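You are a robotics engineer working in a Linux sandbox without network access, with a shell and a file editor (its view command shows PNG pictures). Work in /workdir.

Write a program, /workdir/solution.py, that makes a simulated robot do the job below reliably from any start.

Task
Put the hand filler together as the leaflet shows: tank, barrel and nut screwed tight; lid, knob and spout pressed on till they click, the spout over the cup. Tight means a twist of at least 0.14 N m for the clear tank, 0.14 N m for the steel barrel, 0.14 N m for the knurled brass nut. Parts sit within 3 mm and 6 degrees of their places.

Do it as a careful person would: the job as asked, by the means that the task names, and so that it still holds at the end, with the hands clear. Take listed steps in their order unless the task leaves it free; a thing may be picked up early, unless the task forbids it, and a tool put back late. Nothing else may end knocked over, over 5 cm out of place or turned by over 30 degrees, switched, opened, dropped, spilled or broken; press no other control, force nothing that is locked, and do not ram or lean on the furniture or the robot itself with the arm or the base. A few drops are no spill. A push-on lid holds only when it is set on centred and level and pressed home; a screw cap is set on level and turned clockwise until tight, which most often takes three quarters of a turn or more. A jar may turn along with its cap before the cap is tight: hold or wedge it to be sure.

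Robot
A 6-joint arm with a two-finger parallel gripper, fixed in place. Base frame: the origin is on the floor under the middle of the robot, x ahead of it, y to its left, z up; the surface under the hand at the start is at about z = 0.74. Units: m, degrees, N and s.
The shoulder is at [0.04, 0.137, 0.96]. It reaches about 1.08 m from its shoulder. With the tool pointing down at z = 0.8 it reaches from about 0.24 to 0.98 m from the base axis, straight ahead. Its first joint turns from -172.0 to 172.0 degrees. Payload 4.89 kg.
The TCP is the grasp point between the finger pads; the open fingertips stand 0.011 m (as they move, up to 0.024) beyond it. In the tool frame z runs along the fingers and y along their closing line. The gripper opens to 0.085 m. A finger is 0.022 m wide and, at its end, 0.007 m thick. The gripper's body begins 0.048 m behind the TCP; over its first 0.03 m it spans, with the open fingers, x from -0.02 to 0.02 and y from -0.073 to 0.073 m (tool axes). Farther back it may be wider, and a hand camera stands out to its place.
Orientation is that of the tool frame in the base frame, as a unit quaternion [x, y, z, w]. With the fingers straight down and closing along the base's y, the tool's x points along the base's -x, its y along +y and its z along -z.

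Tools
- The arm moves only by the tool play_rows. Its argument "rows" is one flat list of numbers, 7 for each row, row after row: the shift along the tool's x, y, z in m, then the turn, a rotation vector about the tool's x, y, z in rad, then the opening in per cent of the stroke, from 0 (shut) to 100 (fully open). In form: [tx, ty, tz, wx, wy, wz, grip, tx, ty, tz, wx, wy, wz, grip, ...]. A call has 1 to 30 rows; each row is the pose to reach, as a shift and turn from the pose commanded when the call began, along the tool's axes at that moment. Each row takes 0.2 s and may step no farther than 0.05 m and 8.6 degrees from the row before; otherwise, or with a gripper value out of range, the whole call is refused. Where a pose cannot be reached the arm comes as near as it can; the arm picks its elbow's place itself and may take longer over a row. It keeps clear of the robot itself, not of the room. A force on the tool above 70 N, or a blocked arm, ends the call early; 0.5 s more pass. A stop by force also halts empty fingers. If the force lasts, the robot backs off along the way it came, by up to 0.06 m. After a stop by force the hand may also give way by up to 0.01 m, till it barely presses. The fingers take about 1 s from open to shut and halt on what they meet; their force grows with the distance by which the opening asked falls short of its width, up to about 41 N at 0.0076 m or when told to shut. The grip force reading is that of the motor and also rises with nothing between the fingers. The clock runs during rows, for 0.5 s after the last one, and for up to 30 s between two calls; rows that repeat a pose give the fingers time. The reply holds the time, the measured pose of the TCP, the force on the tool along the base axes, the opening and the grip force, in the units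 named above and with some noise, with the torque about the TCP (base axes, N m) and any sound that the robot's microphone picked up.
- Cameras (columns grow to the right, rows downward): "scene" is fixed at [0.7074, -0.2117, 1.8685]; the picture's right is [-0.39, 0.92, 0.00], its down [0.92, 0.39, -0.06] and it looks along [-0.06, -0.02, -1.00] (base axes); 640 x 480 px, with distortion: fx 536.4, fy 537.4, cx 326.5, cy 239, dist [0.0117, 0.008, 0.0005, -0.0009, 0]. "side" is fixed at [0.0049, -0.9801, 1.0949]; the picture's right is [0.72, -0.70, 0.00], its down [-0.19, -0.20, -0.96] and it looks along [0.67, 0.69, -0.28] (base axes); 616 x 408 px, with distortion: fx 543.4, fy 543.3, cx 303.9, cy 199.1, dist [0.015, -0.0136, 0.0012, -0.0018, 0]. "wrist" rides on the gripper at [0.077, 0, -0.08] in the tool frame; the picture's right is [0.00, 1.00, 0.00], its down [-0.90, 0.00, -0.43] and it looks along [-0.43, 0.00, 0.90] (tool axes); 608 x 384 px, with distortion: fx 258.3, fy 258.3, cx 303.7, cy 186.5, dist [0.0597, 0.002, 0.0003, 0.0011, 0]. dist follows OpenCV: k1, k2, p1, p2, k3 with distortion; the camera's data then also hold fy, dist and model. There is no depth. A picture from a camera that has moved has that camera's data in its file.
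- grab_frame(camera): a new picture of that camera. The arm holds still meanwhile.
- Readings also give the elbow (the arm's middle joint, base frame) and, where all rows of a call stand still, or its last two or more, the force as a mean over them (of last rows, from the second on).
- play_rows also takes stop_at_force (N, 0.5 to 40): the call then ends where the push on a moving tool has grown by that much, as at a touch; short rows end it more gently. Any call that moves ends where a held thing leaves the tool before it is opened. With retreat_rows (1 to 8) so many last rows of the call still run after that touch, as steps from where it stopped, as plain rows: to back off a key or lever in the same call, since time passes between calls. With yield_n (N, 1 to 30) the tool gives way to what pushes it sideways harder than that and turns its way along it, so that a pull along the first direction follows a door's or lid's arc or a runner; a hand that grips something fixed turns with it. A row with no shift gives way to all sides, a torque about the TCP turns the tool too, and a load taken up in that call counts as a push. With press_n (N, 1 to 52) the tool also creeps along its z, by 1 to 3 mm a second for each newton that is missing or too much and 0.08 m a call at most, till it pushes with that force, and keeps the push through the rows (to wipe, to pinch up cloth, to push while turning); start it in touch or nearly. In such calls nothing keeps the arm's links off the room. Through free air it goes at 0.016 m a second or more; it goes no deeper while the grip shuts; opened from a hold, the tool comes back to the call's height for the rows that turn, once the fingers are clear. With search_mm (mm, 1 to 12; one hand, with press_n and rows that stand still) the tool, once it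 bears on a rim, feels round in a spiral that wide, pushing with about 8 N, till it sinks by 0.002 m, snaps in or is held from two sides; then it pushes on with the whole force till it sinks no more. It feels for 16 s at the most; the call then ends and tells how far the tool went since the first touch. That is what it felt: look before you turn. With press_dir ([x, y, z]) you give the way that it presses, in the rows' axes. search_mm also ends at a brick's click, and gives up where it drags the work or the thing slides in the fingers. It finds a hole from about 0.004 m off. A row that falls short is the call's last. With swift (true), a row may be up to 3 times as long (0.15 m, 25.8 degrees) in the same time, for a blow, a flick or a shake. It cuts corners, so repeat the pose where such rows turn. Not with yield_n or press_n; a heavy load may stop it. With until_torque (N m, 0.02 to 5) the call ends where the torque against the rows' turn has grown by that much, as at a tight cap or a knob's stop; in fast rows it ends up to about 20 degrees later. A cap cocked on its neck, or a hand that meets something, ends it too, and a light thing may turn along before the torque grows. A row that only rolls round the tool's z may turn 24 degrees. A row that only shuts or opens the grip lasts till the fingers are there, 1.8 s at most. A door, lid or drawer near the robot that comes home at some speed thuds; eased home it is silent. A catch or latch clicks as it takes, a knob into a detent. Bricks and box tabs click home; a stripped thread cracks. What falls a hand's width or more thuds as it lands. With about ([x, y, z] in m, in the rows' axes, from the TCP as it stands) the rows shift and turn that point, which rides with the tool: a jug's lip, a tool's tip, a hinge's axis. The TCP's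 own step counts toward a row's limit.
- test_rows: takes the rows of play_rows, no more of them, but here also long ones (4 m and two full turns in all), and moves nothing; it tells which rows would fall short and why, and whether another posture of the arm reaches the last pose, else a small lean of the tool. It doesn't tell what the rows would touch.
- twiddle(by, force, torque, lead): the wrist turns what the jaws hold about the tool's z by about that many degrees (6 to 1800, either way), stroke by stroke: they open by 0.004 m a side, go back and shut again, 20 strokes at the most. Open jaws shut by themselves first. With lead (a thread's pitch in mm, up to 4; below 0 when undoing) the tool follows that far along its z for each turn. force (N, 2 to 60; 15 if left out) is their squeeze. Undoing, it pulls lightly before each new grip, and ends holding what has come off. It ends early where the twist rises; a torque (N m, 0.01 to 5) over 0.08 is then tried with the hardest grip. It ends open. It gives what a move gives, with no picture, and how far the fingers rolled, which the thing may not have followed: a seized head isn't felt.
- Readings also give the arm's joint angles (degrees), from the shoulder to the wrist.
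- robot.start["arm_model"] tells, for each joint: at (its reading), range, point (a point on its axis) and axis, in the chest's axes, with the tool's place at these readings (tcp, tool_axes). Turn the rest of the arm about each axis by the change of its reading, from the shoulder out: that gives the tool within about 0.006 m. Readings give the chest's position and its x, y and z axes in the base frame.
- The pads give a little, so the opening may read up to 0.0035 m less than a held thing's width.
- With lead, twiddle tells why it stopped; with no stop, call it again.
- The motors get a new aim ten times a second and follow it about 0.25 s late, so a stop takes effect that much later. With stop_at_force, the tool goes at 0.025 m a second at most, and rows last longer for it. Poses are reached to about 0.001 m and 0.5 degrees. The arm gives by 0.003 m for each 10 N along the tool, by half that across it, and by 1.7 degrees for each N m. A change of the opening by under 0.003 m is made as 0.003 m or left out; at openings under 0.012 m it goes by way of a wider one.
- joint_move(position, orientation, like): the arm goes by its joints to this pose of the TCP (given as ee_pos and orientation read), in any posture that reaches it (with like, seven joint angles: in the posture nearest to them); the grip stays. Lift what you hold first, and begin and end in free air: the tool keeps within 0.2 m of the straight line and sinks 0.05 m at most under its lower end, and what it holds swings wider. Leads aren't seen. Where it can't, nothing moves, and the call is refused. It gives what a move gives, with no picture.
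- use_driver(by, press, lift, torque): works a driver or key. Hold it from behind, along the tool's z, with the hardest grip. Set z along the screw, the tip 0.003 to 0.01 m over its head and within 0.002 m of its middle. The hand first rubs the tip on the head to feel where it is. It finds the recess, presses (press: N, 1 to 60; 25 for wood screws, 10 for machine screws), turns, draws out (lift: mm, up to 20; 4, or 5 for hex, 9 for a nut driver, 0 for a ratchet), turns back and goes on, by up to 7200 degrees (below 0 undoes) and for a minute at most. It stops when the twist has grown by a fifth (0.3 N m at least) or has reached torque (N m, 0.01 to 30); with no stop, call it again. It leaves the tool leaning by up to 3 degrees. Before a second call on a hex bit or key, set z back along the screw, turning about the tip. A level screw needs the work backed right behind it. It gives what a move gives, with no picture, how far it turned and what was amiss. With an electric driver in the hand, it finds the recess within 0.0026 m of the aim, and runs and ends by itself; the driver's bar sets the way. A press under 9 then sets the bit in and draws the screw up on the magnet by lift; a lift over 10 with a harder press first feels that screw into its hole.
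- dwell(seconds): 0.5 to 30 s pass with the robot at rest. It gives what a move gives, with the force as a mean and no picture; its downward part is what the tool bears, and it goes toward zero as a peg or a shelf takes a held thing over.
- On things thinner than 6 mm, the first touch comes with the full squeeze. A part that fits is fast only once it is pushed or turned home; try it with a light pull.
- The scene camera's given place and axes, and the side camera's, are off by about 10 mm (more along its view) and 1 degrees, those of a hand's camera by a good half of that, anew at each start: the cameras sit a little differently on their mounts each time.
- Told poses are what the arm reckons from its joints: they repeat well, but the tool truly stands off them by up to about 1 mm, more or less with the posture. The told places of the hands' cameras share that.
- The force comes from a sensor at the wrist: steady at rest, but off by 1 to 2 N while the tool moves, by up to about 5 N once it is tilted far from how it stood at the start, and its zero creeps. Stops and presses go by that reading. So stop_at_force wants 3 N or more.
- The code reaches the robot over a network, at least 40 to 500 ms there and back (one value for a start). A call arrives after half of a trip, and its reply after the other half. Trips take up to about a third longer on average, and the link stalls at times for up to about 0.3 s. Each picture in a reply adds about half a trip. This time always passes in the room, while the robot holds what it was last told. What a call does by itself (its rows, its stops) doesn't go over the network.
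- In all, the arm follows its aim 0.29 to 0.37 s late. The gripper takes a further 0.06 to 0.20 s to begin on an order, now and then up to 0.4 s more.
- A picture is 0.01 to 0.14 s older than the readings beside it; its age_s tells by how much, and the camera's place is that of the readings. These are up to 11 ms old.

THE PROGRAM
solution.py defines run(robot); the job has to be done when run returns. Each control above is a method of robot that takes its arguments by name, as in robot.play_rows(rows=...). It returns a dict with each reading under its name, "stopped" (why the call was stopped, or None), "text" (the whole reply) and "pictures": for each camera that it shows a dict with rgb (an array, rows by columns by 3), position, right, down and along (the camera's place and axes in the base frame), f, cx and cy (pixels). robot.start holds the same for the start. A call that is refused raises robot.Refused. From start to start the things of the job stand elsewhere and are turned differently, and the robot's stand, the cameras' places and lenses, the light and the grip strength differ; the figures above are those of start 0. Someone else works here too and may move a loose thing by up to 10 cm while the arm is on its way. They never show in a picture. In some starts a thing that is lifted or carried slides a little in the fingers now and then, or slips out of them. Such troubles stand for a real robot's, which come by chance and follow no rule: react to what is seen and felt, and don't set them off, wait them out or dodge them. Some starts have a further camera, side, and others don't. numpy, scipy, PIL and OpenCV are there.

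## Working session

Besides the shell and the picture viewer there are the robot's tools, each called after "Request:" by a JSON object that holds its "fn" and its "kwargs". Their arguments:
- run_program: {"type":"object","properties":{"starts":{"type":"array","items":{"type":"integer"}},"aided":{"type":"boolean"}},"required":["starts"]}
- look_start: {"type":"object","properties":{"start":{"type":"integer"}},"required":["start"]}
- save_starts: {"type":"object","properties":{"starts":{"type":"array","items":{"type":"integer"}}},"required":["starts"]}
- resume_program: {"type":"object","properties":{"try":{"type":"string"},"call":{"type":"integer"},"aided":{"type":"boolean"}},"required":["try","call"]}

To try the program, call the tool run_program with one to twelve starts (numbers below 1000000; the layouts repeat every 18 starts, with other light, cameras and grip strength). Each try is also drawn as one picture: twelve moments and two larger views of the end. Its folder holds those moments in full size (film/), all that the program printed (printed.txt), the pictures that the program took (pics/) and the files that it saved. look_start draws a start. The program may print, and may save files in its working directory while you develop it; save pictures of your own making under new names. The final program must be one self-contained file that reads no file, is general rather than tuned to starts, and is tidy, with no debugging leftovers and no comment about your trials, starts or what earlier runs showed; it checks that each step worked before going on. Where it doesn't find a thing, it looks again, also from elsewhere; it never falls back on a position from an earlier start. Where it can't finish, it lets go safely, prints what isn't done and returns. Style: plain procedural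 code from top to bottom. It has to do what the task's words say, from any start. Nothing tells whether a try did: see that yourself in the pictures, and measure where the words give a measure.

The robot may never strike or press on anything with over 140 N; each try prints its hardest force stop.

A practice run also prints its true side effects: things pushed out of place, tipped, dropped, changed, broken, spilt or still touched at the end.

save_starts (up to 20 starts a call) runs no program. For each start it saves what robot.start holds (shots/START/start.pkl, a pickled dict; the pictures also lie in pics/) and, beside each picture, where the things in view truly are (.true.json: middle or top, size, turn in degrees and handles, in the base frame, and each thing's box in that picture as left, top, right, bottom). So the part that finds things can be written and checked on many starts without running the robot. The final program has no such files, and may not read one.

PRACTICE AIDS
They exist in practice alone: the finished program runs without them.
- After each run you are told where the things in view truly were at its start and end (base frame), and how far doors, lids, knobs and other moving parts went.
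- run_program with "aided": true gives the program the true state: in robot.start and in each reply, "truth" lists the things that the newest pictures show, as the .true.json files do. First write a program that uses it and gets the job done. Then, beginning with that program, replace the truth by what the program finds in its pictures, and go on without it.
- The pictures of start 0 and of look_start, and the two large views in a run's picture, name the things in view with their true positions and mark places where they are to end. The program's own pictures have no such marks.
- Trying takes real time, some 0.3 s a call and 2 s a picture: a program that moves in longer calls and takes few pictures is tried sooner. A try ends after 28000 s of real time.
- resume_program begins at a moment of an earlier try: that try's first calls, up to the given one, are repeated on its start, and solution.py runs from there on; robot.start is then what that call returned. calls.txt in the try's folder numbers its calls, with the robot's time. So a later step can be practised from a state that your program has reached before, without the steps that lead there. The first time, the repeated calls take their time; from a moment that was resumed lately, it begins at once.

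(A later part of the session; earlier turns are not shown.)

View /workdir/v/a.png

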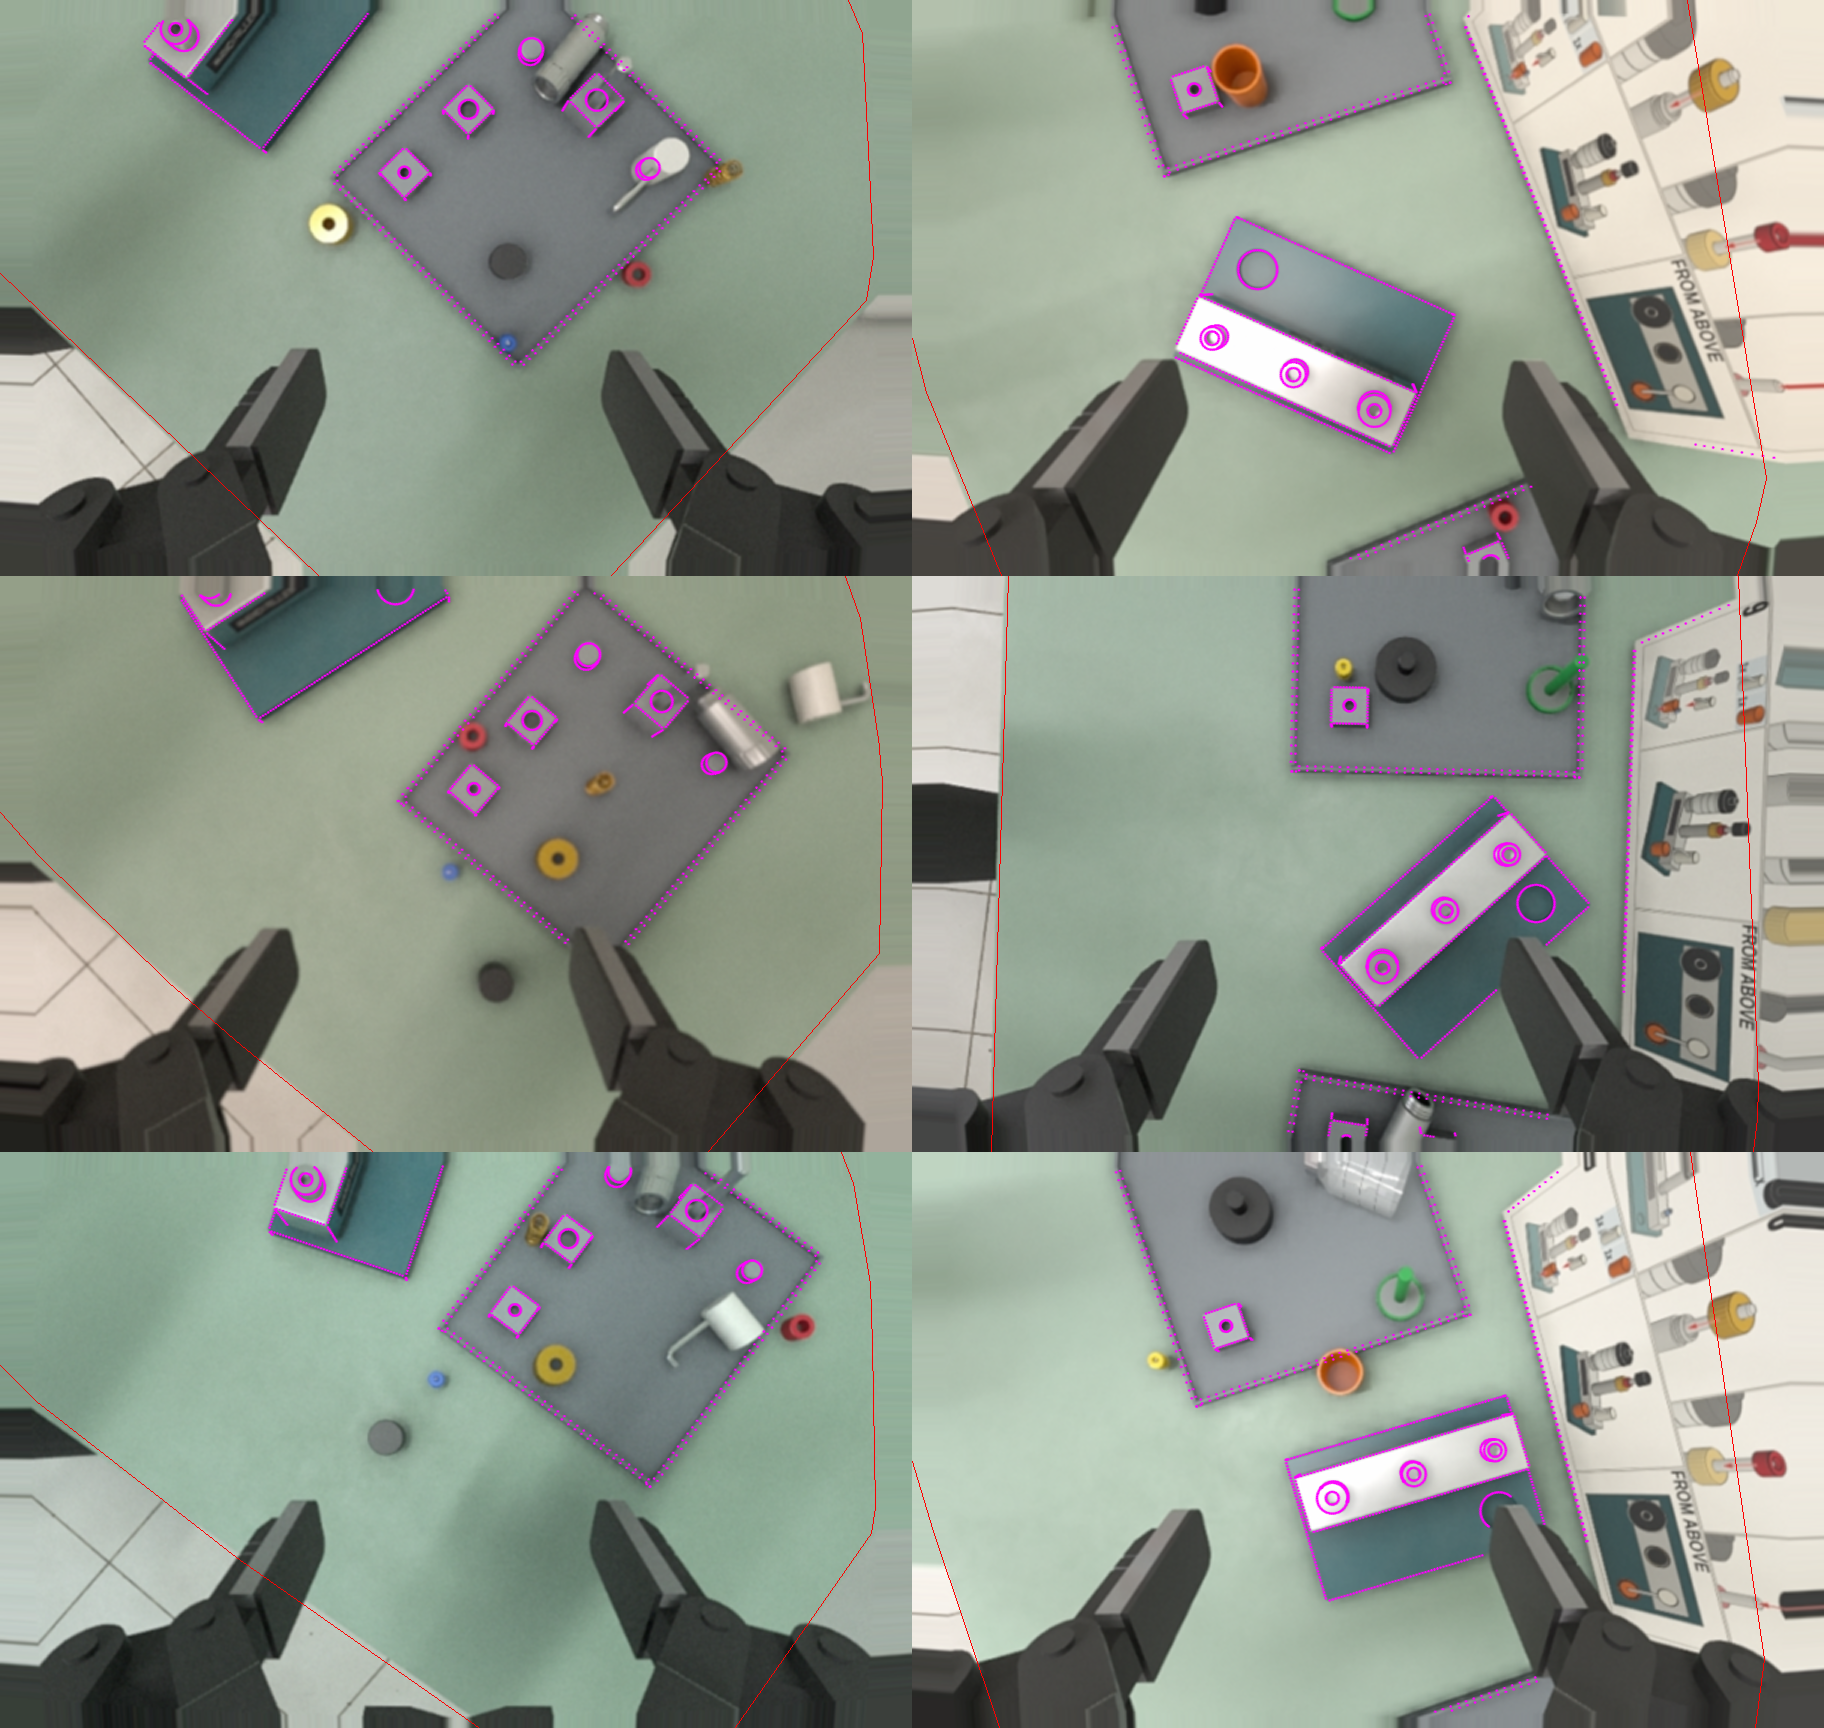

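```bash
cd /workdir && cat src/a_geometry.py src/b_things.py
```

```text
"""Puts the hand filler together, part by part, in the order of its leaflet.

Every thing is found by fitting its outline to pictures of the wrist camera. Every grasp and path is
checked against those fitted shapes, and every step by the fingers' gap, the force, sound or a new look.
Shapes are written down in millimetres; everything else is in metres, and poses are 4 x 4 matrices.
"""
import cv2
import numpy as np
from scipy import ndimage
from scipy.spatial.transform import Rotation

MM = 0.001
TABLE = 0.74
UP = np.array([0.0, 0.0, 1.0])


# ---------------------------------------------------------------- poses

def unit(v):
    return v / np.maximum(np.linalg.norm(v, axis=-1, keepdims=True), 1e-12)


def pose(p=(0, 0, 0), R=np.eye(3)):
    T = np.eye(4)
    T[:3, :3], T[:3, 3] = R, p
    return T


def nudge(d):
    """The pose of a shift d[:3] and a rotation vector d[3:]."""
    return pose(d[:3], cv2.Rodrigues(np.array(d[3:6], float))[0])


def spin(degrees, axis=2):
    return nudge(np.eye(6)[3 + axis] * np.radians(degrees))


def put(T, X):
    return X @ np.swapaxes(T[..., :3, :3], -1, -2) + (T[:3, 3] if T.ndim == 2 else T[..., None, :3, 3])


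def inv(T):
    return pose(-T[:3, :3].T @ T[:3, 3], T[:3, :3].T)


def shifted(T, d):
    T = T.copy()
    T[..., :3, 3] += d
    return T


def angle(a, b):
    return np.degrees(np.arccos(np.clip((unit(a) * unit(b)).sum(-1), -1, 1)))


def bearing(p):
    """Direction and distance of a place from the arm's first joint."""
    x, y = p[..., 0] - BASE[0], p[..., 1] - BASE[1]
    return np.degrees(np.arctan2(y, x)), np.hypot(x, y)


def place_at(azimuth, reach, z=TABLE):
    a = np.radians(azimuth)
    return np.array([BASE[0] + reach * np.cos(a), BASE[1] + reach * np.sin(a), z])


def lattice(half, step):
    """Offsets on a grid that reaches half[k] to either side along each axis."""
    axes = [np.arange(-round(h / step), round(h / step) + 1) * step for h in half]
    return np.stack(np.meshgrid(*axes, indexing='ij'), -1).reshape(-1, 3)


# ---------------------------------------------------------------- the arm

BASE = np.array([0.06, 0.0, 0.96])
UPPER, FORE, SIDE, WRIST, HAND = 0.425, 0.392, 0.134, 0.0998, 0.2421
LOW, HIGH = np.radians([[-168, -93, 10, -62, 14, -168], [168, 110, 156, 268, 166, 168]])
DOWN = spin(180, 1)
CAMERA = pose((0.077, 0, -0.08)) @ spin(-25.5, 1) @ spin(90)


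def arm_points(q):
    """Elbow, end of the forearm and the two wrist crossings, for rows of joint angles."""
    pitch = q[:, 1] + q[:, 2] - q[:, 3]
    zero = 0 * pitch
    elbow = UPPER * np.c_[np.sin(q[:, 1]), zero, np.cos(q[:, 1])]
    fore = elbow + FORE * np.c_[np.sin(q[:, 1] + q[:, 2]), zero, np.cos(q[:, 1] + q[:, 2])]
    first = fore + [0, SIDE, 0]
    second = first + WRIST * np.c_[np.cos(pitch), zero, -np.sin(pitch)]
    swing = Rotation.from_euler('z', q[:, :1]).as_matrix()
    return BASE + np.stack([elbow, fore, first, second], 1) @ swing.transpose(0, 2, 1)


def forward(q):
    hand = np.c_[q[:, 1] + q[:, 2] - q[:, 3], np.pi / 2 - q[:, 4], -q[:, 5]]
    T = np.tile(np.eye(4), (len(q), 1, 1))
    T[:, :3, :3] = (Rotation.from_euler('z', q[:, :1]) * Rotation.from_euler('YXZ', hand)).as_matrix() @ DOWN[:3, :3]
    T[:, :3, 3] = arm_points(q)[:, 3] + HAND * T[:, :3, 2]
    return T


def inverse(T):
    """Joint angles for tool poses, and whether each lies within the joints' ranges."""
    T = T.reshape(-1, 4, 4)
    W = T[:, :3, 3] - HAND * T[:, :3, 2] - BASE
    rho = np.maximum(np.hypot(W[:, 0], W[:, 1]), SIDE + 1e-6)
    q1 = np.arctan2(W[:, 1], W[:, 0]) - np.arcsin(SIDE / rho)
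    M = Rotation.from_euler('z', -q1[:, None]).as_matrix() @ T[:, :3, :3] @ DOWN[:3, :3]
    pitch = np.arctan2(M[:, 0, 2], M[:, 2, 2])
    x, z = np.sqrt(rho ** 2 - SIDE ** 2) - WRIST * np.cos(pitch), W[:, 2] + WRIST * np.sin(pitch)
    q3 = np.arccos(np.clip((x * x + z * z - UPPER ** 2 - FORE ** 2) / (2 * UPPER * FORE), -1, 1))
    q2 = np.arctan2(x, z) - np.arctan2(FORE * np.sin(q3), UPPER + FORE * np.cos(q3))
    q5, q6 = np.pi / 2 + np.arcsin(np.clip(M[:, 1, 2], -1, 1)), -np.arctan2(M[:, 1, 0], M[:, 1, 1])
    q = np.c_[q1, q2, q3, q2 + q3 - pitch, q5, q6]
    return q, np.all((q > LOW) & (q < HIGH), axis=1)


def tip_reach(gap):
    """How far the fingertips stand beyond the TCP at this opening."""
    return np.sqrt(0.0575 ** 2 - (gap / 2 - 0.0055) ** 2) - 0.033


def hand_balls(gap):
    """Fingers, linkage, palm and camera as balls (x, y, z, radius) in the tool frame."""
    y, z = gap / 2 / MM, tip_reach(gap) / MM
    finger = [(x, y + 3.6, z - s, 3.6) for x in (-7.4, -2.5, 2.5, 7.4) for s in (3.6, 8.5, 14, 20, 27, 34)]
    finger += [(x, y + t, z - 0.7, 0.7) for x in (-10.3, 0, 10.3) for t in (0.7, 6.3)]
    finger += [(x, y + t, z - s, r) for x in (-6, 6) for t, s, r in ((7, 20, 6.5), (8.5, 29, 8), (11, 38, 10), (14, 48, 13))]
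    lean = np.radians(33) - np.arcsin((y - 5.5) / 57.5)
    knuckle = np.array([30.6 + 32 * np.cos(lean), -83.5 + 32 * np.sin(lean)])
    finger += [(x, *(k * np.array([y + 25, z - 51]) + (1 - k) * knuckle), 11) for x in (-6, 6) for k in (0, 0.33, 0.67, 1)]
    finger += [(x, *(k * np.array([y + 10, z - 48]) + (1 - k) * np.array([15, -78])), 11) for x in (-10, 10) for k in (0.2, 0.6)]
    finger += [(0, 38, -85, 22)]
    body = [(0, 0, -103, 42), (0, 0, -135, 46), (0, 0, -175, 48), (0, 0, -210, 50), (-38, 0, -112, 26),
            (54, 0, -106, 16), (82, 0, -91, 26)]
    return np.array(finger + [(x, -y, z, r) for x, y, z, r in finger] + body) * MM


# ---------------------------------------------------------------- solids

def lathe(profile, rings=None, at=np.eye(4), bore=0):
    """A turned solid: its (radius, height) corners, and those of them that show as circles."""
    profile = np.array(profile, float) * MM
    rings = profile[profile[:, 0] > 0] if rings is None else np.array(rings, float).reshape(-1, 2) * MM
    points, ways = [np.zeros((0, 3))], [np.zeros((0, 3))]
    for k, (r, z) in enumerate(rings):
        a = np.linspace(0, 2 * np.pi, int(np.clip(r * 2 * np.pi / 0.0015, 24, 72)), endpoint=False) + k
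        points.append(np.c_[r * np.cos(a), r * np.sin(a), 0 * a + z])
        ways.append(np.c_[-np.sin(a), np.cos(a), 0 * a])
    walls = [(max(r0, r1), z0, z1) for (r0, z0), (r1, z1) in zip(profile, profile[1:]) if z1 - z0 > 0.9 * MM]
    skin = [(r * np.cos(a), r * np.sin(a), z) for r, z in profile for a in np.arange(12) * np.pi / 6]
    return dict(T=at, profile=profile, walls=walls, bore=bore * MM, points=np.vstack(points), ways=np.vstack(ways),
                skin=np.unique(skin, axis=0))


def tube(start, axis, length, r):
    return lathe([(0, 0), (r, 0), (r, length), (0, length)], [], pose(np.array(start) * MM) @ axis)


def block(x0, x1, y0, y1, z0, z1, step=3, at=np.eye(4)):
    """A box with sample points, step apart, on its upper and upright edges."""
    low, high = np.array([[x0, y0, z0], [x1, y1, z1]]) * MM
    half = (high - low) / 2
    points, ways = [], []
    for k in range(3):
        t = np.linspace(-1, 1, int(2 * half[k] / MM / step) + 2)[1:-1]
        for a, b in ((-1, -1), (-1, 1), (1, -1), (1, 1)):
            edge = np.roll(np.c_[t, 0 * t + a, 0 * t + b], k, axis=1)
            edge = edge[edge[:, 2] > -1]
            points.append(edge * half)
            ways.append(0 * edge + np.eye(3)[k])
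    return dict(T=at @ pose((low + high) / 2), half=half, points=np.vstack(points), ways=np.vstack(ways),
                skin=lattice((1, 1, 1), 1) * half)


def standing(body, T):
    """The solids of a body that stands at T."""
    return [dict(solid, T=T @ solid['T']) for solid in body]


def skin(solids):
    return np.vstack([put(solid['T'], solid['skin']) for solid in solids])


def beyond(*excess):
    """Signed distance from a box, given by how much a point exceeds its half sizes."""
    return np.sqrt(sum(np.maximum(e, 0) ** 2 for e in excess)) + np.minimum(np.maximum.reduce(excess), 0)


def distance(solid, X):
    x, y, z = np.moveaxis(put(inv(solid['T']), X), -1, 0)
    if 'half' in solid:
        return beyond(*(np.abs(c) - h for c, h in zip((x, y, z), solid['half'])))
    rho = np.hypot(x, y)
    inside = solid['bore'] - rho if solid['bore'] else -1.0
    return np.minimum.reduce([beyond(np.maximum(rho - r, inside), np.maximum(z0 - z, z - z1))
                              for r, z0, z1 in solid['walls']])


def hidden(solid, X, eye):
    """Which of the points X the solid hides from the eye."""
    T = inv(solid['T'])
    a = put(T, X)
    d = unit(put(T, eye) - a)
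    if 'half' in solid:
        d, h = np.where(np.abs(d) < 1e-9, 1e-9, d), solid['half'] - 1e-4
        t0, t1 = (-h - a) / d, (h - a) / d
        return np.maximum(np.minimum(t0, t1).max(1), 0) < np.maximum(t0, t1).min(1)
    (r0, z0), (r1, z1) = solid['profile'][:-1].T, solid['profile'][1:].T
    dz = np.where(np.abs(z1 - z0) < 1e-6, 1e-6, z1 - z0)
    u, v = r0 + (r1 - r0) / dz * (a[:, 2:] - z0), (r1 - r0) / dz * d[:, 2:]
    A = d[:, :1] ** 2 + d[:, 1:2] ** 2 - v * v + 1e-12
    B = a[:, :1] * d[:, :1] + a[:, 1:2] * d[:, 1:2] - u * v
    square = B * B - A * (a[:, :1] ** 2 + a[:, 1:2] ** 2 - u * u)
    t = (-B + np.sqrt(np.maximum(square, 0)) * np.array([-1, 1])[:, None, None]) / A
    s = (a[:, 2:] + t * d[:, 2:] - z0) / dz
    return ((square > 0) & (t > 0.8 * MM) & (s >= 0) & (s <= 1)).any((0, 2))


def outline(body, eye):
    """Points and directions of the edges of a body that can be seen from the eye."""
    points, ways = [], []
    for solid in body:
        X, D = [solid['points']], [solid['ways']]
        e = put(inv(solid['T']), eye)
        corners = solid.get('profile', [])
        for (r0, z0), (r1, z1) in zip(corners, corners[1:]):
            c = (r0 + (r1 - r0) / (z1 - z0) * (e[2] - z0)) / (np.hypot(e[0], e[1]) + 1e-9) if z1 - z0 > 2 * MM else 1
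            if abs(c) < 0.97:
                t = np.linspace(0, 1, int((z1 - z0) / 0.0015) + 3)[1:-1, None]
                for a in np.arctan2(e[1], e[0]) + np.arccos(c) * np.array([-1, 1]):
                    u, v = np.array([[r0 * np.cos(a), r0 * np.sin(a), z0], [r1 * np.cos(a), r1 * np.sin(a), z1]])
                    X.append(u + t * (v - u))
                    D.append(0 * t + unit(v - u))
        points.append(put(solid['T'], np.vstack(X)))
        ways.append(np.vstack(D) @ solid['T'][:3, :3].T)
    X, D = np.vstack(points), np.vstack(ways)
    for solid in body:
        seen = ~hidden(solid, X, eye)
        X, D = X[seen], D[seen]
    return X, D


# ---------------------------------------------------------------- the things of the job

def boss(x, y, z, r, height, hole=0):
    corners = [(r, 0), (r, height), (hole, height), (hole, 0)]
    return lathe(corners, corners[:3 if hole else 2], pose(np.array([x, y, z]) * MM))


def circle(x, y, z, r):
    return lathe([(r, -1), (r, 0)], [(r, 0)], pose(np.array([x, y, z]) * MM))


def holder(x, y, half, top, hole):
    return [block(x - half, x + half, y - half, y + half, 6, top), circle(x, y, top, hole)]


TRAY = [block(-130, 130, -140, 140, 0, 6, 999), block(-130, -126, -140, 140, 0, 10, 8), block(126, 130, -140, 140, 0, 10, 8),
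        block(-130, 130, -140, -136, 0, 10, 8), block(-130, 130, 136, 140, 0, 10, 8)]
LEAN = spin(-28, 0)

FIXTURES = {
    'foot': [block(-110, 110, -70, 70, 0, 11), block(-100, 100, 3, 53, 11, 42), boss(-72, 28, 42, 13, 10, 5.4),
             boss(0, 28, 42, 10.2, 10, 5.4), boss(72, 28, 42, 9.3, 10, 5.5), circle(72, -34, 11, 17.8)],
    'parts board': TRAY + [boss(-65, 70, 6, 13.7, 7)] + holder(70, -85, 17, 18, 5.5),
    'fittings board': (TRAY + [boss(-80, 85, 6, 11, 7), boss(80, 85, 6, 9.5, 7)] + holder(0, 85, 18, 30, 9.8)
                       + holder(-80, 0, 17, 18, 9) + holder(-80, -85, 17, 18, 5.5)),
    'leaflet': [block(-210, 210, 0, 2, 1, 298, 6, LEAN), block(-210, 210, -1, 0, 0, 1, 6)],
}


def part(body, seat, mouth, holds, tint, shade, fit='set', round_=True, either_end=False):
    """seat: its bottom in the foot's frame; mouth: the height of its bottom where it first meets its seat;
    holds: the (radius, from, to) bands that the fingers may take; tint and shade: its colour and brightness."""
    outer = skin(body)
    height = outer[:, 2].max()
    return dict(body=body, seat=np.array(seat) * MM, mouth=mouth * MM, holds=np.array(holds) * MM, tint=np.array(tint),
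                shade=shade, fit=fit, round=round_, either_end=either_end, skin=outer, height=height,
                middle=UP * height / 2, radius=np.hypot(outer[:, 0], outer[:, 1]).max())


VALVE = [lathe([(0, 0), (4.1, 0), (5.1, 1.2), (5.1, 8.7), (7.5, 8.7), (7.5, 18.7), (2.7, 18.7), (2.7, 15), (0, 15)],
               [(4.1, 0), (7.5, 8.7), (7.5, 18.7), (2.7, 18.7)])]
BARREL = [lathe([(0, 10), (11.5, 10), (13, 0), (16.5, 0), (16.5, 16), (15.5, 16), (15.5, 67), (12.9, 67), (12.7, 77),
                 (9.7, 77), (9.7, 14), (0, 14)], [(13, 0), (16.5, 0), (16.3, 16), (15.3, 67), (12.5, 77), (9.7, 77)])]
TANK = [lathe([(0, 20), (14, 20), (15, 0), (18.7, 0), (18.7, 12), (26, 24), (26, 85), (23.2, 85), (23.2, 25), (0, 25)],
              [(18.7, 0), (18.7, 12), (26, 40), (26, 55), (26, 70), (26, 85), (23.2, 85)], bore=23.2)]
SPRING = [lathe([(0, 0), (8.3, 0), (8.3, 30), (0, 30)], [(8.3, 0.7), (8.3, 29.3)])]
STRAINER = [lathe([(0, 0), (22.5, 0), (22.5, 4.4), (19.5, 4.4), (19.5, 2), (5.8, 2), (5.8, 59.5), (0, 59.5)],
                  [(22.5, 0), (22.5, 4.4), (19.5, 4.4), (5.8, 2), (5.6, 59.5)])]
PISTON = [lathe([(0, 0), (9, 0), (9, 12), (5.9, 12), (5.9, 80.5), (4.7, 82), (0, 82)], [(9, 0), (9, 12), (5.9, 80.5), (4.7, 82)])]
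LID = [lathe([(0, 7), (26.3, 7), (26.3, 0), (29.1, 0), (29, 12.4), (7.9, 12.6), (7.9, 25.4), (0, 25.4)],
             [(26.3, 0), (29.1, 0), (29, 12.4), (7.9, 12.6), (7.9, 25.4)])]
NUT = [lathe([(6.1, 10), (13.5, 10), (13.5, 0), (18.9, 0), (18.5, 16), (6.1, 16), (6.1, 10)],
             [(6.1, 10), (13.5, 0), (18.9, 0), (18.45, 16), (6.1, 16)])]
RING = [lathe([(6.2, 0), (12, 0), (12, 12), (6.2, 12), (6.2, 0)], [(6.2, 0), (12, 0), (12, 12), (6.2, 12)])]
KNOB = [lathe([(0, 12), (6.5, 12), (6.5, 0), (16.7, 0), (16.6, 21.7), (0, 21.7)], [(6.5, 0), (16.7, 0), (16.6, 21.7)])]
CUP = [lathe([(0, 0), (16.7, 0), (18.4, 18), (20.1, 36), (17.7, 36), (14.7, 4), (0, 4)], [(16.7, 0), (20.1, 36), (17.7, 36), (14.7, 4)])]
SPOUT = [lathe([(0, 20), (11, 20), (11, 0), (15, 0), (15, 45), (0, 45)], [(11, 0), (15, 0), (15, 45)]),
         tube((0, -15, 36), spin(90, 0), 44, 2.7), tube((0, -62, 22), np.eye(4), 11, 2.6)]

PARTS = {
    'blue valve': part(VALVE, (72, 28, 43), 52, [(7.5, 9, 18.5)], (-1.15, -0.25), (0.25, 1.1)),
    'yellow valve': part(VALVE, (-72, 28, 43), 52, [(7.5, 9, 18.5)], (0.95, 0.22), (0.4, 1.3)),
    'barrel': part(BARREL, (0, 28, 42), 52, [(15.5, 17, 66)], (0.02, 0.01), (0.7, 2), 'screw'),
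    'tank': part(TANK, (-72, 28, 42), 62, [(26, 25, 85)], (-0.01, 0.01), (0.8, 1.5), 'screw'),
    'spring': part(SPRING, (0, 28, 56), 119, [(8.3, 1, 29)], (0.8, 0.07), (0.25, 0.9), 'sink', either_end=True),
    'strainer': part(STRAINER, (-72, 28, 66), 127, [(6, 8, 59)], (-0.17, 0.55), (0.2, 0.9)),
    'piston': part(PISTON, (0, 28, 86), 119, [(5.9, 20, 80)], (-0.05, 0), (0.3, 2)),
    'lid': part(LID, (-72, 28, 120), 127, [(7.9, 14, 25), (29.1, 0.5, 12)], (0.01, -0.01), (0.15, 0.52), 'press'),
    'nut': part(NUT, (0, 28, 109), 168, [(18.8, 0.5, 15.5)], (1.12, 0.18), (0.3, 1.4), 'screw'),
    'ring': part(RING, (0, 28, 125), 168, [(12, 0.5, 11.5)], (1.15, -0.47), (0.2, 0.9), either_end=True),
    'knob': part(KNOB, (0, 28, 156), 168, [(16.7, 0.5, 21)], (0.01, -0.01), (0.15, 0.5), 'press'),
    'cup': part(CUP, (72, -34, 7), 11, [(20, 29, 36)], (1.6, -0.2), (0.15, 1.0)),
    'spout': part(SPOUT, (72, 28, 42), 62, [(15, 1, 44)], (0.05, 0), (1.0, 2), 'press', round_=False),
}
```

```bash
cd /workdir && cat src/c_vision.py src/d_finding.py
```

```text
# ---------------------------------------------------------------- pictures

TABLE_TINT = np.float32([0.93, 1.09, 0.94])

world = dict(
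    mount=np.eye(4),  # how the wrist camera sits off its told place
    fixtures={},      # poses of the foot, the boards and the leaflet
    parts={},         # poses of the parts that lie about or are fitted
    fitted=[],
    table=None,       # the colour of the table top
    edge=None,        # the table's outline
)


def project(view, X):
    """Pixels and depths of points in the base frame."""
    X = put(view['C'], X)
    return X[..., :2] / np.maximum(X[..., 2:], 1e-3) * view['f'] + view['c'], X[..., 2]


def sample(image, uv, how=cv2.INTER_LINEAR):
    flat = uv.reshape(-1, 2).astype(np.float32)
    padded = np.vstack([flat, np.zeros((1024 - len(flat) % 1024, 2), np.float32)]).reshape(-1, 1024, 2)
    out = cv2.remap(image, padded, None, how).reshape(-1, *image.shape[2:])
    return out[:len(flat)].reshape(*uv.shape[:-1], *image.shape[2:])


def make_view(picture, tool, gap):
    f, c, size = picture['f'], np.array([picture['cx'], picture['cy']]), picture['rgb'].shape[1::-1]
    lens, plain = (np.array([[f, 0, c[0]], [0, fy, c[1]], [0, 0, 1]]) for fy in (picture.get('fy', f), f))
    x, y = cv2.initUndistortRectifyMap(lens, np.array(picture.get('dist', [0] * 5), float), None, plain, size, cv2.CV_32FC1)
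    rgb = cv2.remap(picture['rgb'].astype(np.float32), x, y, cv2.INTER_CUBIC, borderMode=cv2.BORDER_REPLICATE)
    valid = (x > 3) & (y > 3) & (x < size[0] - 4) & (y < size[1] - 4)
    valid[[0, -1]] = valid[:, [0, -1]] = False
    axes = Rotation.from_matrix(np.c_[picture['right'], picture['down'], picture['along']]).as_matrix()
    view = dict(f=f, c=c, image=cv2.GaussianBlur(rgb.clip(1, 255), (0, 0), 0.6), valid=valid, tool=tool, gap=gap,
                told=pose(picture['position'], axes))
    return place_view(view)


def place_view(view):
    """Applies the camera's calibration, and notes for each pixel how far the view is free of the hand."""
    view['C'] = world['mount'] @ inv(view['told'])
    view['eye'] = inv(view['C'])[:3, 3]
    view['near'] = view['valid'].astype(np.float32) * 9
    balls = hand_balls(view['gap'])
    uv, depth = project(view, put(view['tool'], balls[:, :3]))
    for k in np.argsort(-depth):
        if depth[k] > 0.025:
            size = int(view['f'] * (1.15 * balls[k, 3] + 0.8 * MM) / depth[k]) + 1
            cv2.circle(view['near'], tuple(int(u) for u in uv[k]), size, float(depth[k] - balls[k, 3]), -1)
    view['near'] *= view['valid']
    view['maps'] = {}
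    return view


def in_sight(view, X):
    uv, depth = project(view, X)
    return (depth > 0.03) & (depth < sample(view['near'], uv, cv2.INTER_NEAREST))


def edge_maps(view, spread):
    """Edge strength for twelve directions, widened by spread pixels."""
    if spread not in view['maps']:
        image = cv2.GaussianBlur(view['image'], (0, 0), 0.7)
        level = image.mean(2, keepdims=True) + 40
        gx, gy = (cv2.Sobel(image, cv2.CV_32F, k, 1 - k, ksize=3, scale=0.125) / level for k in (1, 0))
        xx, xy, yy = (gx * gx).sum(2), (gx * gy).sum(2), (gy * gy).sum(2)
        a = np.arange(12, dtype=np.float32)[:, None, None] * np.float32(np.pi / 12)
        g = np.sqrt(np.maximum(np.cos(a) ** 2 * xx + np.sin(2 * a) * xy + np.sin(a) ** 2 * yy, 0))
        g = np.maximum(g - 1.5 * np.roll(g, 6, axis=0) - 0.005, 0)
        g = (255 * g / (g + 0.04) * (view['near'] > 1)).astype(np.uint8)
        disc = cv2.getStructuringElement(cv2.MORPH_ELLIPSE, (2 * spread + 1,) * 2)
        view['maps'][spread] = np.array([cv2.GaussianBlur(cv2.dilate(m, disc), (0, 0), 0.3 + spread / 2) for m in g])
    return view['maps'][spread]


def scan(views, body, T, offsets, spread=0, count=80):
    """How well the outline of a body at T, shifted by each of the offsets, lies on edges of the pictures."""
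    total, weight = np.zeros((2, len(offsets)))
    for view in views:
        X, D = outline(body, put(inv(T), view['eye']))
        uv, depth = project(view, put(T, X))
        way = project(view, put(T, X + 1e-4 * D))[0] - uv
        length = np.linalg.norm(way, axis=1) * depth
        k = np.searchsorted(np.cumsum(length), (np.arange(count) + 0.5) / count * length.sum())
        heading = np.round(np.arctan2(way[k, 0], -way[k, 1]) / np.pi * 12).astype(int) % 12
        P = (put(view['C'] @ T, X[k]).astype(np.float32) + (offsets @ view['C'][:3, :3].T).astype(np.float32)[:, None]).T
        x, y = (np.clip(P[i] / np.maximum(P[2], 1e-3) * np.float32(view['f']) + np.float32(view['c'][i] + 0.5),
                        0, view['near'].shape[1 - i] - 1).astype(int) for i in (0, 1))
        total += edge_maps(view, spread)[heading[:, None], y, x].mean(0) / 255
        weight += (view['near'][y, x] > 1).mean(0)
    return total / (weight + 0.25)


def match(view, body, T, reach, others):
    """For the visible outline points of a body: the nearest edge across each, and a weight."""
    X, D = outline(body, put(inv(T), view['eye']))
    uv, depth = project(view, put(T, X))
    way = project(view, put(T, X + 1e-4 * D))[0] - uv
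    length = np.minimum(np.linalg.norm(way, axis=1) * depth / (1e-4 * view['f']), 1)
    keep = in_sight(view, put(T, X)) & (length > 0.15)
    for solid in others:
        keep &= ~hidden(solid, put(T, X), view['eye'])
    X, uv, way, length = X[keep], uv[keep], unit(way[keep]), length[keep]
    across = way[:, ::-1] * [1, -1]
    s = np.arange(-reach - 1, reach + 1.01, 0.5)
    line = sum(sample(view['image'], (uv + k * way)[:, None] + across[:, None] * s[:, None]) for k in (-1, 0, 1)) / 3
    g = np.linalg.norm(line[:, 2:] - line[:, :-2], axis=2) / (line[:, 1:-1].mean(2) + 40)
    a, b, c, s = g[:, :-2], g[:, 1:-1], g[:, 2:], s[2:-2]
    merit = ((b >= a) & (b > c)) * b / (b + 0.15) * np.exp(-(s / reach) ** 2)
    best = np.arange(len(X)), merit.argmax(1)
    a, b, c, found = a[best], b[best], c[best], merit[best] > 0
    offset = s[best[1]] + found * 0.25 * (a - c) / np.minimum(a - 2 * b + c, -1e-9)
    return X, uv + across * offset[:, None], across, found * b * b / (b * b + 0.08 ** 2) * length, length


def fit(views, body, T, loose, reaches=(4, 3, 2, 1.5, 1.5), pivot=np.zeros(3), others=(), mount=None):
    """Moves the pose T till the body's outline lies on the pictures' edges; returns it and the share that does.

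    loose: how far it may be off along and about the base axes. With mount, the camera's seat is fitted too."""
    centre = pose(put(T, pivot))
    loose = np.r_[loose, [] if mount is None else mount] + 1e-7
    start = world['mount']

    def state(x):
        seat = nudge(x[6:]) @ start if len(x) > 6 else start
        cameras = [seat @ inv(view['told']) for view in views]
        return centre @ nudge(x) @ inv(centre) @ T, [dict(v, C=C, eye=inv(C)[:3, 3]) for v, C in zip(views, cameras)], seat

    def misses(x):
        at, seen, _ = state(x)
        return np.concatenate([((project(v, put(at, m[0]))[0] - m[1]) * m[2]).sum(1) for v, m in zip(seen, matches)])

    x = np.zeros(len(loose))
    for reach in reaches:
        at, seen, _ = state(x)
        matches = [match(view, body, at, reach, others) for view in seen]
        strength, length = (np.concatenate([m[k] for m in matches]) for k in (3, 4))
        r = misses(x)
        J = np.stack([(misses(x + d) - r) / 1e-5 for d in np.eye(len(x)) * 1e-5], 1)
        step = 0 * x
        for width in (0.5, 0.4, 0.3, 0.2):
            w = strength / (1 + ((r + J @ step) / (width * reach)) ** 2) ** 2 / 4
            step = -np.linalg.solve(J.T @ (J * w[:, None]) + np.diag(loose ** -2), J.T @ (w * r) + x / loose ** 2)
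        x = x + step
    at, _, world['mount'] = state(x)
    return at, (strength / (1 + (misses(x) / 0.6) ** 2)).sum() / (length.sum() + 8)


def colours(view):
    """Each pixel's brightness against the table's, and its red-blue and green tints."""
    if 'colours' not in view:
        a = view['image'] / world['table'] * TABLE_TINT
        level = a.mean(2)
        view['colours'] = np.dstack([level, (a[..., 0] - a[..., 2]) / level, a[..., 1] / level - 1]).astype(np.float32)
        bare = (likeness(view['colours'], *BARE) > 0.5) & (view['near'] > 1)
        if bare.mean() > 0.03:
            view['colours'][..., 0] /= np.median(level[bare])
    return view['colours']


BARE = np.array([(TABLE_TINT[0] - TABLE_TINT[2]), TABLE_TINT[1]]) / TABLE_TINT.mean() - [0, 1], (0.4, 1.8)


def likeness(colour, tint, shade):
    size = np.linalg.norm(tint)
    share = np.clip(colour[..., 1:] @ tint / size ** 2, 0.7, 1.4) if size > 0.2 else np.ones(1)
    off = np.linalg.norm((colour[..., 1:] - share[..., None] * tint) * [1, 1.5], axis=-1) / (0.05 + 0.1 * size)
    dark = np.maximum(np.maximum(shade[0] - colour[..., 0], colour[..., 0] - shade[1]), 0) / 0.08
    return np.exp(-0.5 * (off ** 2 + dark ** 2))


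def vote(views, X, tint, shade):
    """How like the given colour the points X look, over the pictures that show them."""
    total, count = np.zeros((2, *X.shape[:-1]))
    for view in views:
        seen = in_sight(view, X)
        total[seen] += likeness(sample(colours(view), project(view, X[seen])[0]), tint, shade)
        count += seen
    return total / (count + 0.1)


# ---------------------------------------------------------------- finding things

FLAT = np.array([1, 1, 0, 0, 0, 0]), np.array([0, 0, 0, 0, 0, 1])
CELL = 0.004


def solids(without=()):
    """All known solids in the base frame."""
    things = [(FIXTURES[name], T) for name, T in world['fixtures'].items() if name not in without]
    things += [(PARTS[name]['body'], T) for name, T in world['parts'].items() if name not in without]
    return [solid for body, T in things for solid in standing(body, T)]


def solids_near(p, reach, without=()):
    return [solid for solid in solids(without) if distance(solid, p[None])[0] < reach]


def showing(views, p, most=3):
    """The pictures that show a place from nearest by."""
    around = p + lattice((0.012, 0.012, 0), 0.012)
    views = [view for view in views if in_sight(view, around).mean() > 0.6]
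    return sorted(views, key=lambda view: np.linalg.norm(view['eye'] - p))[:most]


def find_fixture(views, name, centre, span, yaws):
    """The pose and the score of a foot, board or leaflet within span of the centre."""
    body, offsets = FIXTURES[name], lattice((span, span, 0), 0.01)
    scores = np.array([scan(views, body, pose(centre) @ spin(yaw), offsets, 4, 100) for yaw in yaws])
    found = []
    for k in np.argsort(-scores.max(1))[:6]:
        T = pose(centre + offsets[scores[k].argmax()]) @ spin(yaws[k])
        found.append(fit(views, body, T, 0.01 * FLAT[0] + 0.05 * FLAT[1], (9, 7, 5, 3, 2, 2)))
    return max(found, key=lambda f: f[1])


def calibrate(views):
    """Finds the wrist camera's true seat, and the foot with it, from pictures all round the foot."""
    loose = 0.01 * FLAT[0] + 0.05 * FLAT[1] + [0, 0, 0.001, 0, 0, 0]
    world['fixtures']['foot'], score = fit(views, FIXTURES['foot'], world['fixtures']['foot'], loose,
                                           (12, 10, 8, 6, 4, 3, 2, 2), mount=[0.006] * 3 + [0.01] * 3)
    return score


def ground(centre, span):
    """A square grid of places on the table or on the boards."""
    n = 2 * round(span / CELL) + 1
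    X = lattice((span, span, 0), CELL) + [centre[0], centre[1], TABLE]
    for name, T in world['fixtures'].items():
        if 'board' in name:
            X[np.all(np.abs(put(inv(T), X)[:, :2]) < [0.13, 0.14], axis=1), 2] = TABLE + 0.006
    return X.reshape(n, n, 3)


def learn_table(views):
    """The colour of the table, and its outline as far as the pictures show it."""
    around = lattice((0.5, 0.5, 0), 0.01) + world['fixtures']['foot'][:3, 3]
    around = around[bearing(around)[1] < bearing(world['fixtures']['foot'][:3, 3])[1]]
    seen = np.vstack([sample(view['image'], project(view, around[in_sight(view, around)])[0]) for view in views])
    green = seen[:, 1] / seen.mean(1)
    world['table'] = np.median(seen[np.abs(green - np.percentile(green, 75)) < 0.015], axis=0)
    X = ground(world['fixtures']['foot'][:3, 3], 0.9)[::3, ::3]
    bare = ndimage.binary_opening(vote(views, X, *BARE) > 0.55, iterations=2)
    patches = ndimage.label(ndimage.binary_dilation(bare, iterations=3))[0] * bare
    top = X[patches == np.bincount(patches[bare]).argmax()]
    world['edge'] = cv2.convexHull(top[:, :2].astype(np.float32))[:, 0]


def on_table(X):
    """How far inside the table's outline the places lie."""
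    inward = unit(np.roll(world['edge'], -1, axis=0) - world['edge'])[:, ::-1] * [-1, 1]
    return (X[..., :2] @ inward.T - (world['edge'] * inward).sum(1)).min(-1)


def resting(name):
    """The ways in which a part comes to rest on a flat top: poses with its middle over the origin."""
    P = PARTS[name]
    outer = P['skin'] - P['middle']
    if P['round']:
        leans = np.arange(0, 91 if P['either_end'] else 181)
        height = np.array([-put(spin(lean, 1), outer)[:, 2].min() for lean in leans])
        turns = [spin(lean, 1) for lean in leans[height <= ndimage.minimum_filter1d(height, 9, mode='mirror')]]
    else:
        turns = [np.eye(4), spin(180, 1), spin(90, 1) @ spin(-11), spin(90, 1) @ spin(191)]
    return [shifted(T, -UP * put(T, outer)[:, 2].min()) @ pose(-P['middle']) for T in turns]


def tint_score(views, name, T):
    P = PARTS[name]
    inner = np.array([(r * 0.7 * np.cos(a), r * 0.7 * np.sin(a), z0 + (z1 - z0) * k) for r, z0, z1 in P['holds']
                      for k in (0.3, 0.7) for a in np.arange(5) * 1.257])
    return vote(views, put(T, inner), P['tint'], P['shade']).mean()


def refine(views, name, T, off=0.003, reaches=(4, 3, 2, 1.5, 1.5)):
    """Fits a loose part, which stays level if it stands on end."""
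    P = PARTS[name]
    lean = 0 if abs(T[2, 2]) > 0.9999 else 0.12
    loose = [off, off, off, lean, lean, 0 if P['round'] and not lean else 0.15]
    others = solids_near(put(T, P['middle']), 0.09, (name,))
    return fit(views, P['body'], T, loose, reaches, P['middle'], others)


def poses_at(views, name, p, span, step, turns):
    """Fits of a part within span of the place p, best first, from the turns that look most promising."""
    P = PARTS[name]
    offsets = lattice(span, step)
    tried = []
    for turn in turns:
        yaws = [0] if P['round'] and abs(turn[2, 2]) > 0.9999 else range(0, 360, 10 if P['height'] > 0.04 else 15)
        scores = np.array([scan(views, P['body'], pose(p) @ spin(yaw) @ turn, offsets, 1) for yaw in yaws])
        best = scores.max(1)
        peaks = np.flatnonzero(best >= ndimage.maximum_filter1d(best, 3, mode='wrap'))
        tried += [(best[k], pose(p + offsets[scores[k].argmax()]) @ spin(yaws[k]) @ turn)
                  for k in peaks[np.argsort(-best[peaks])][:2]]
    tried.sort(key=lambda t: -t[0])
    fits = [refine(views, name, T) for score, T in tried[:5] if score > 0.7 * tried[0][0]]
    return sorted(fits, key=lambda f: -f[1])


def candidates(views, name, centre, span):
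    """Scored poses of a part at the places within span of the centre that have its colour."""
    P = PARTS[name]
    X = ground(centre, span)
    lifted = X + UP * np.clip(P['height'] / 2, 0.008, 0.02)
    like = vote(views, lifted, P['tint'], P['shade']) * (on_table(X) > -0.01)
    for solid in solids((name,)):
        some = like > 0.05
        like[some] *= distance(solid, lifted[some]) > 0.002
    like = ndimage.gaussian_filter(like, P['holds'][:, 0].max() / CELL / 2)
    peaks = np.argwhere((like >= ndimage.maximum_filter(like, 11)) & (like > max(0.06, 0.4 * like.max())))
    found = []
    for i, j in sorted(peaks, key=lambda ij: -like[tuple(ij)])[:4]:
        near = showing(views, lifted[i, j])
        reach = 0.008 + 0.3 * max(P['height'], P['radius'])
        for T, score in poses_at(near, name, X[i, j], (reach, reach, 0), 0.003, resting(name)):
            found.append((T, score * np.sqrt(tint_score(near, name, T))))
    return sorted(found, key=lambda f: -f[1])
```

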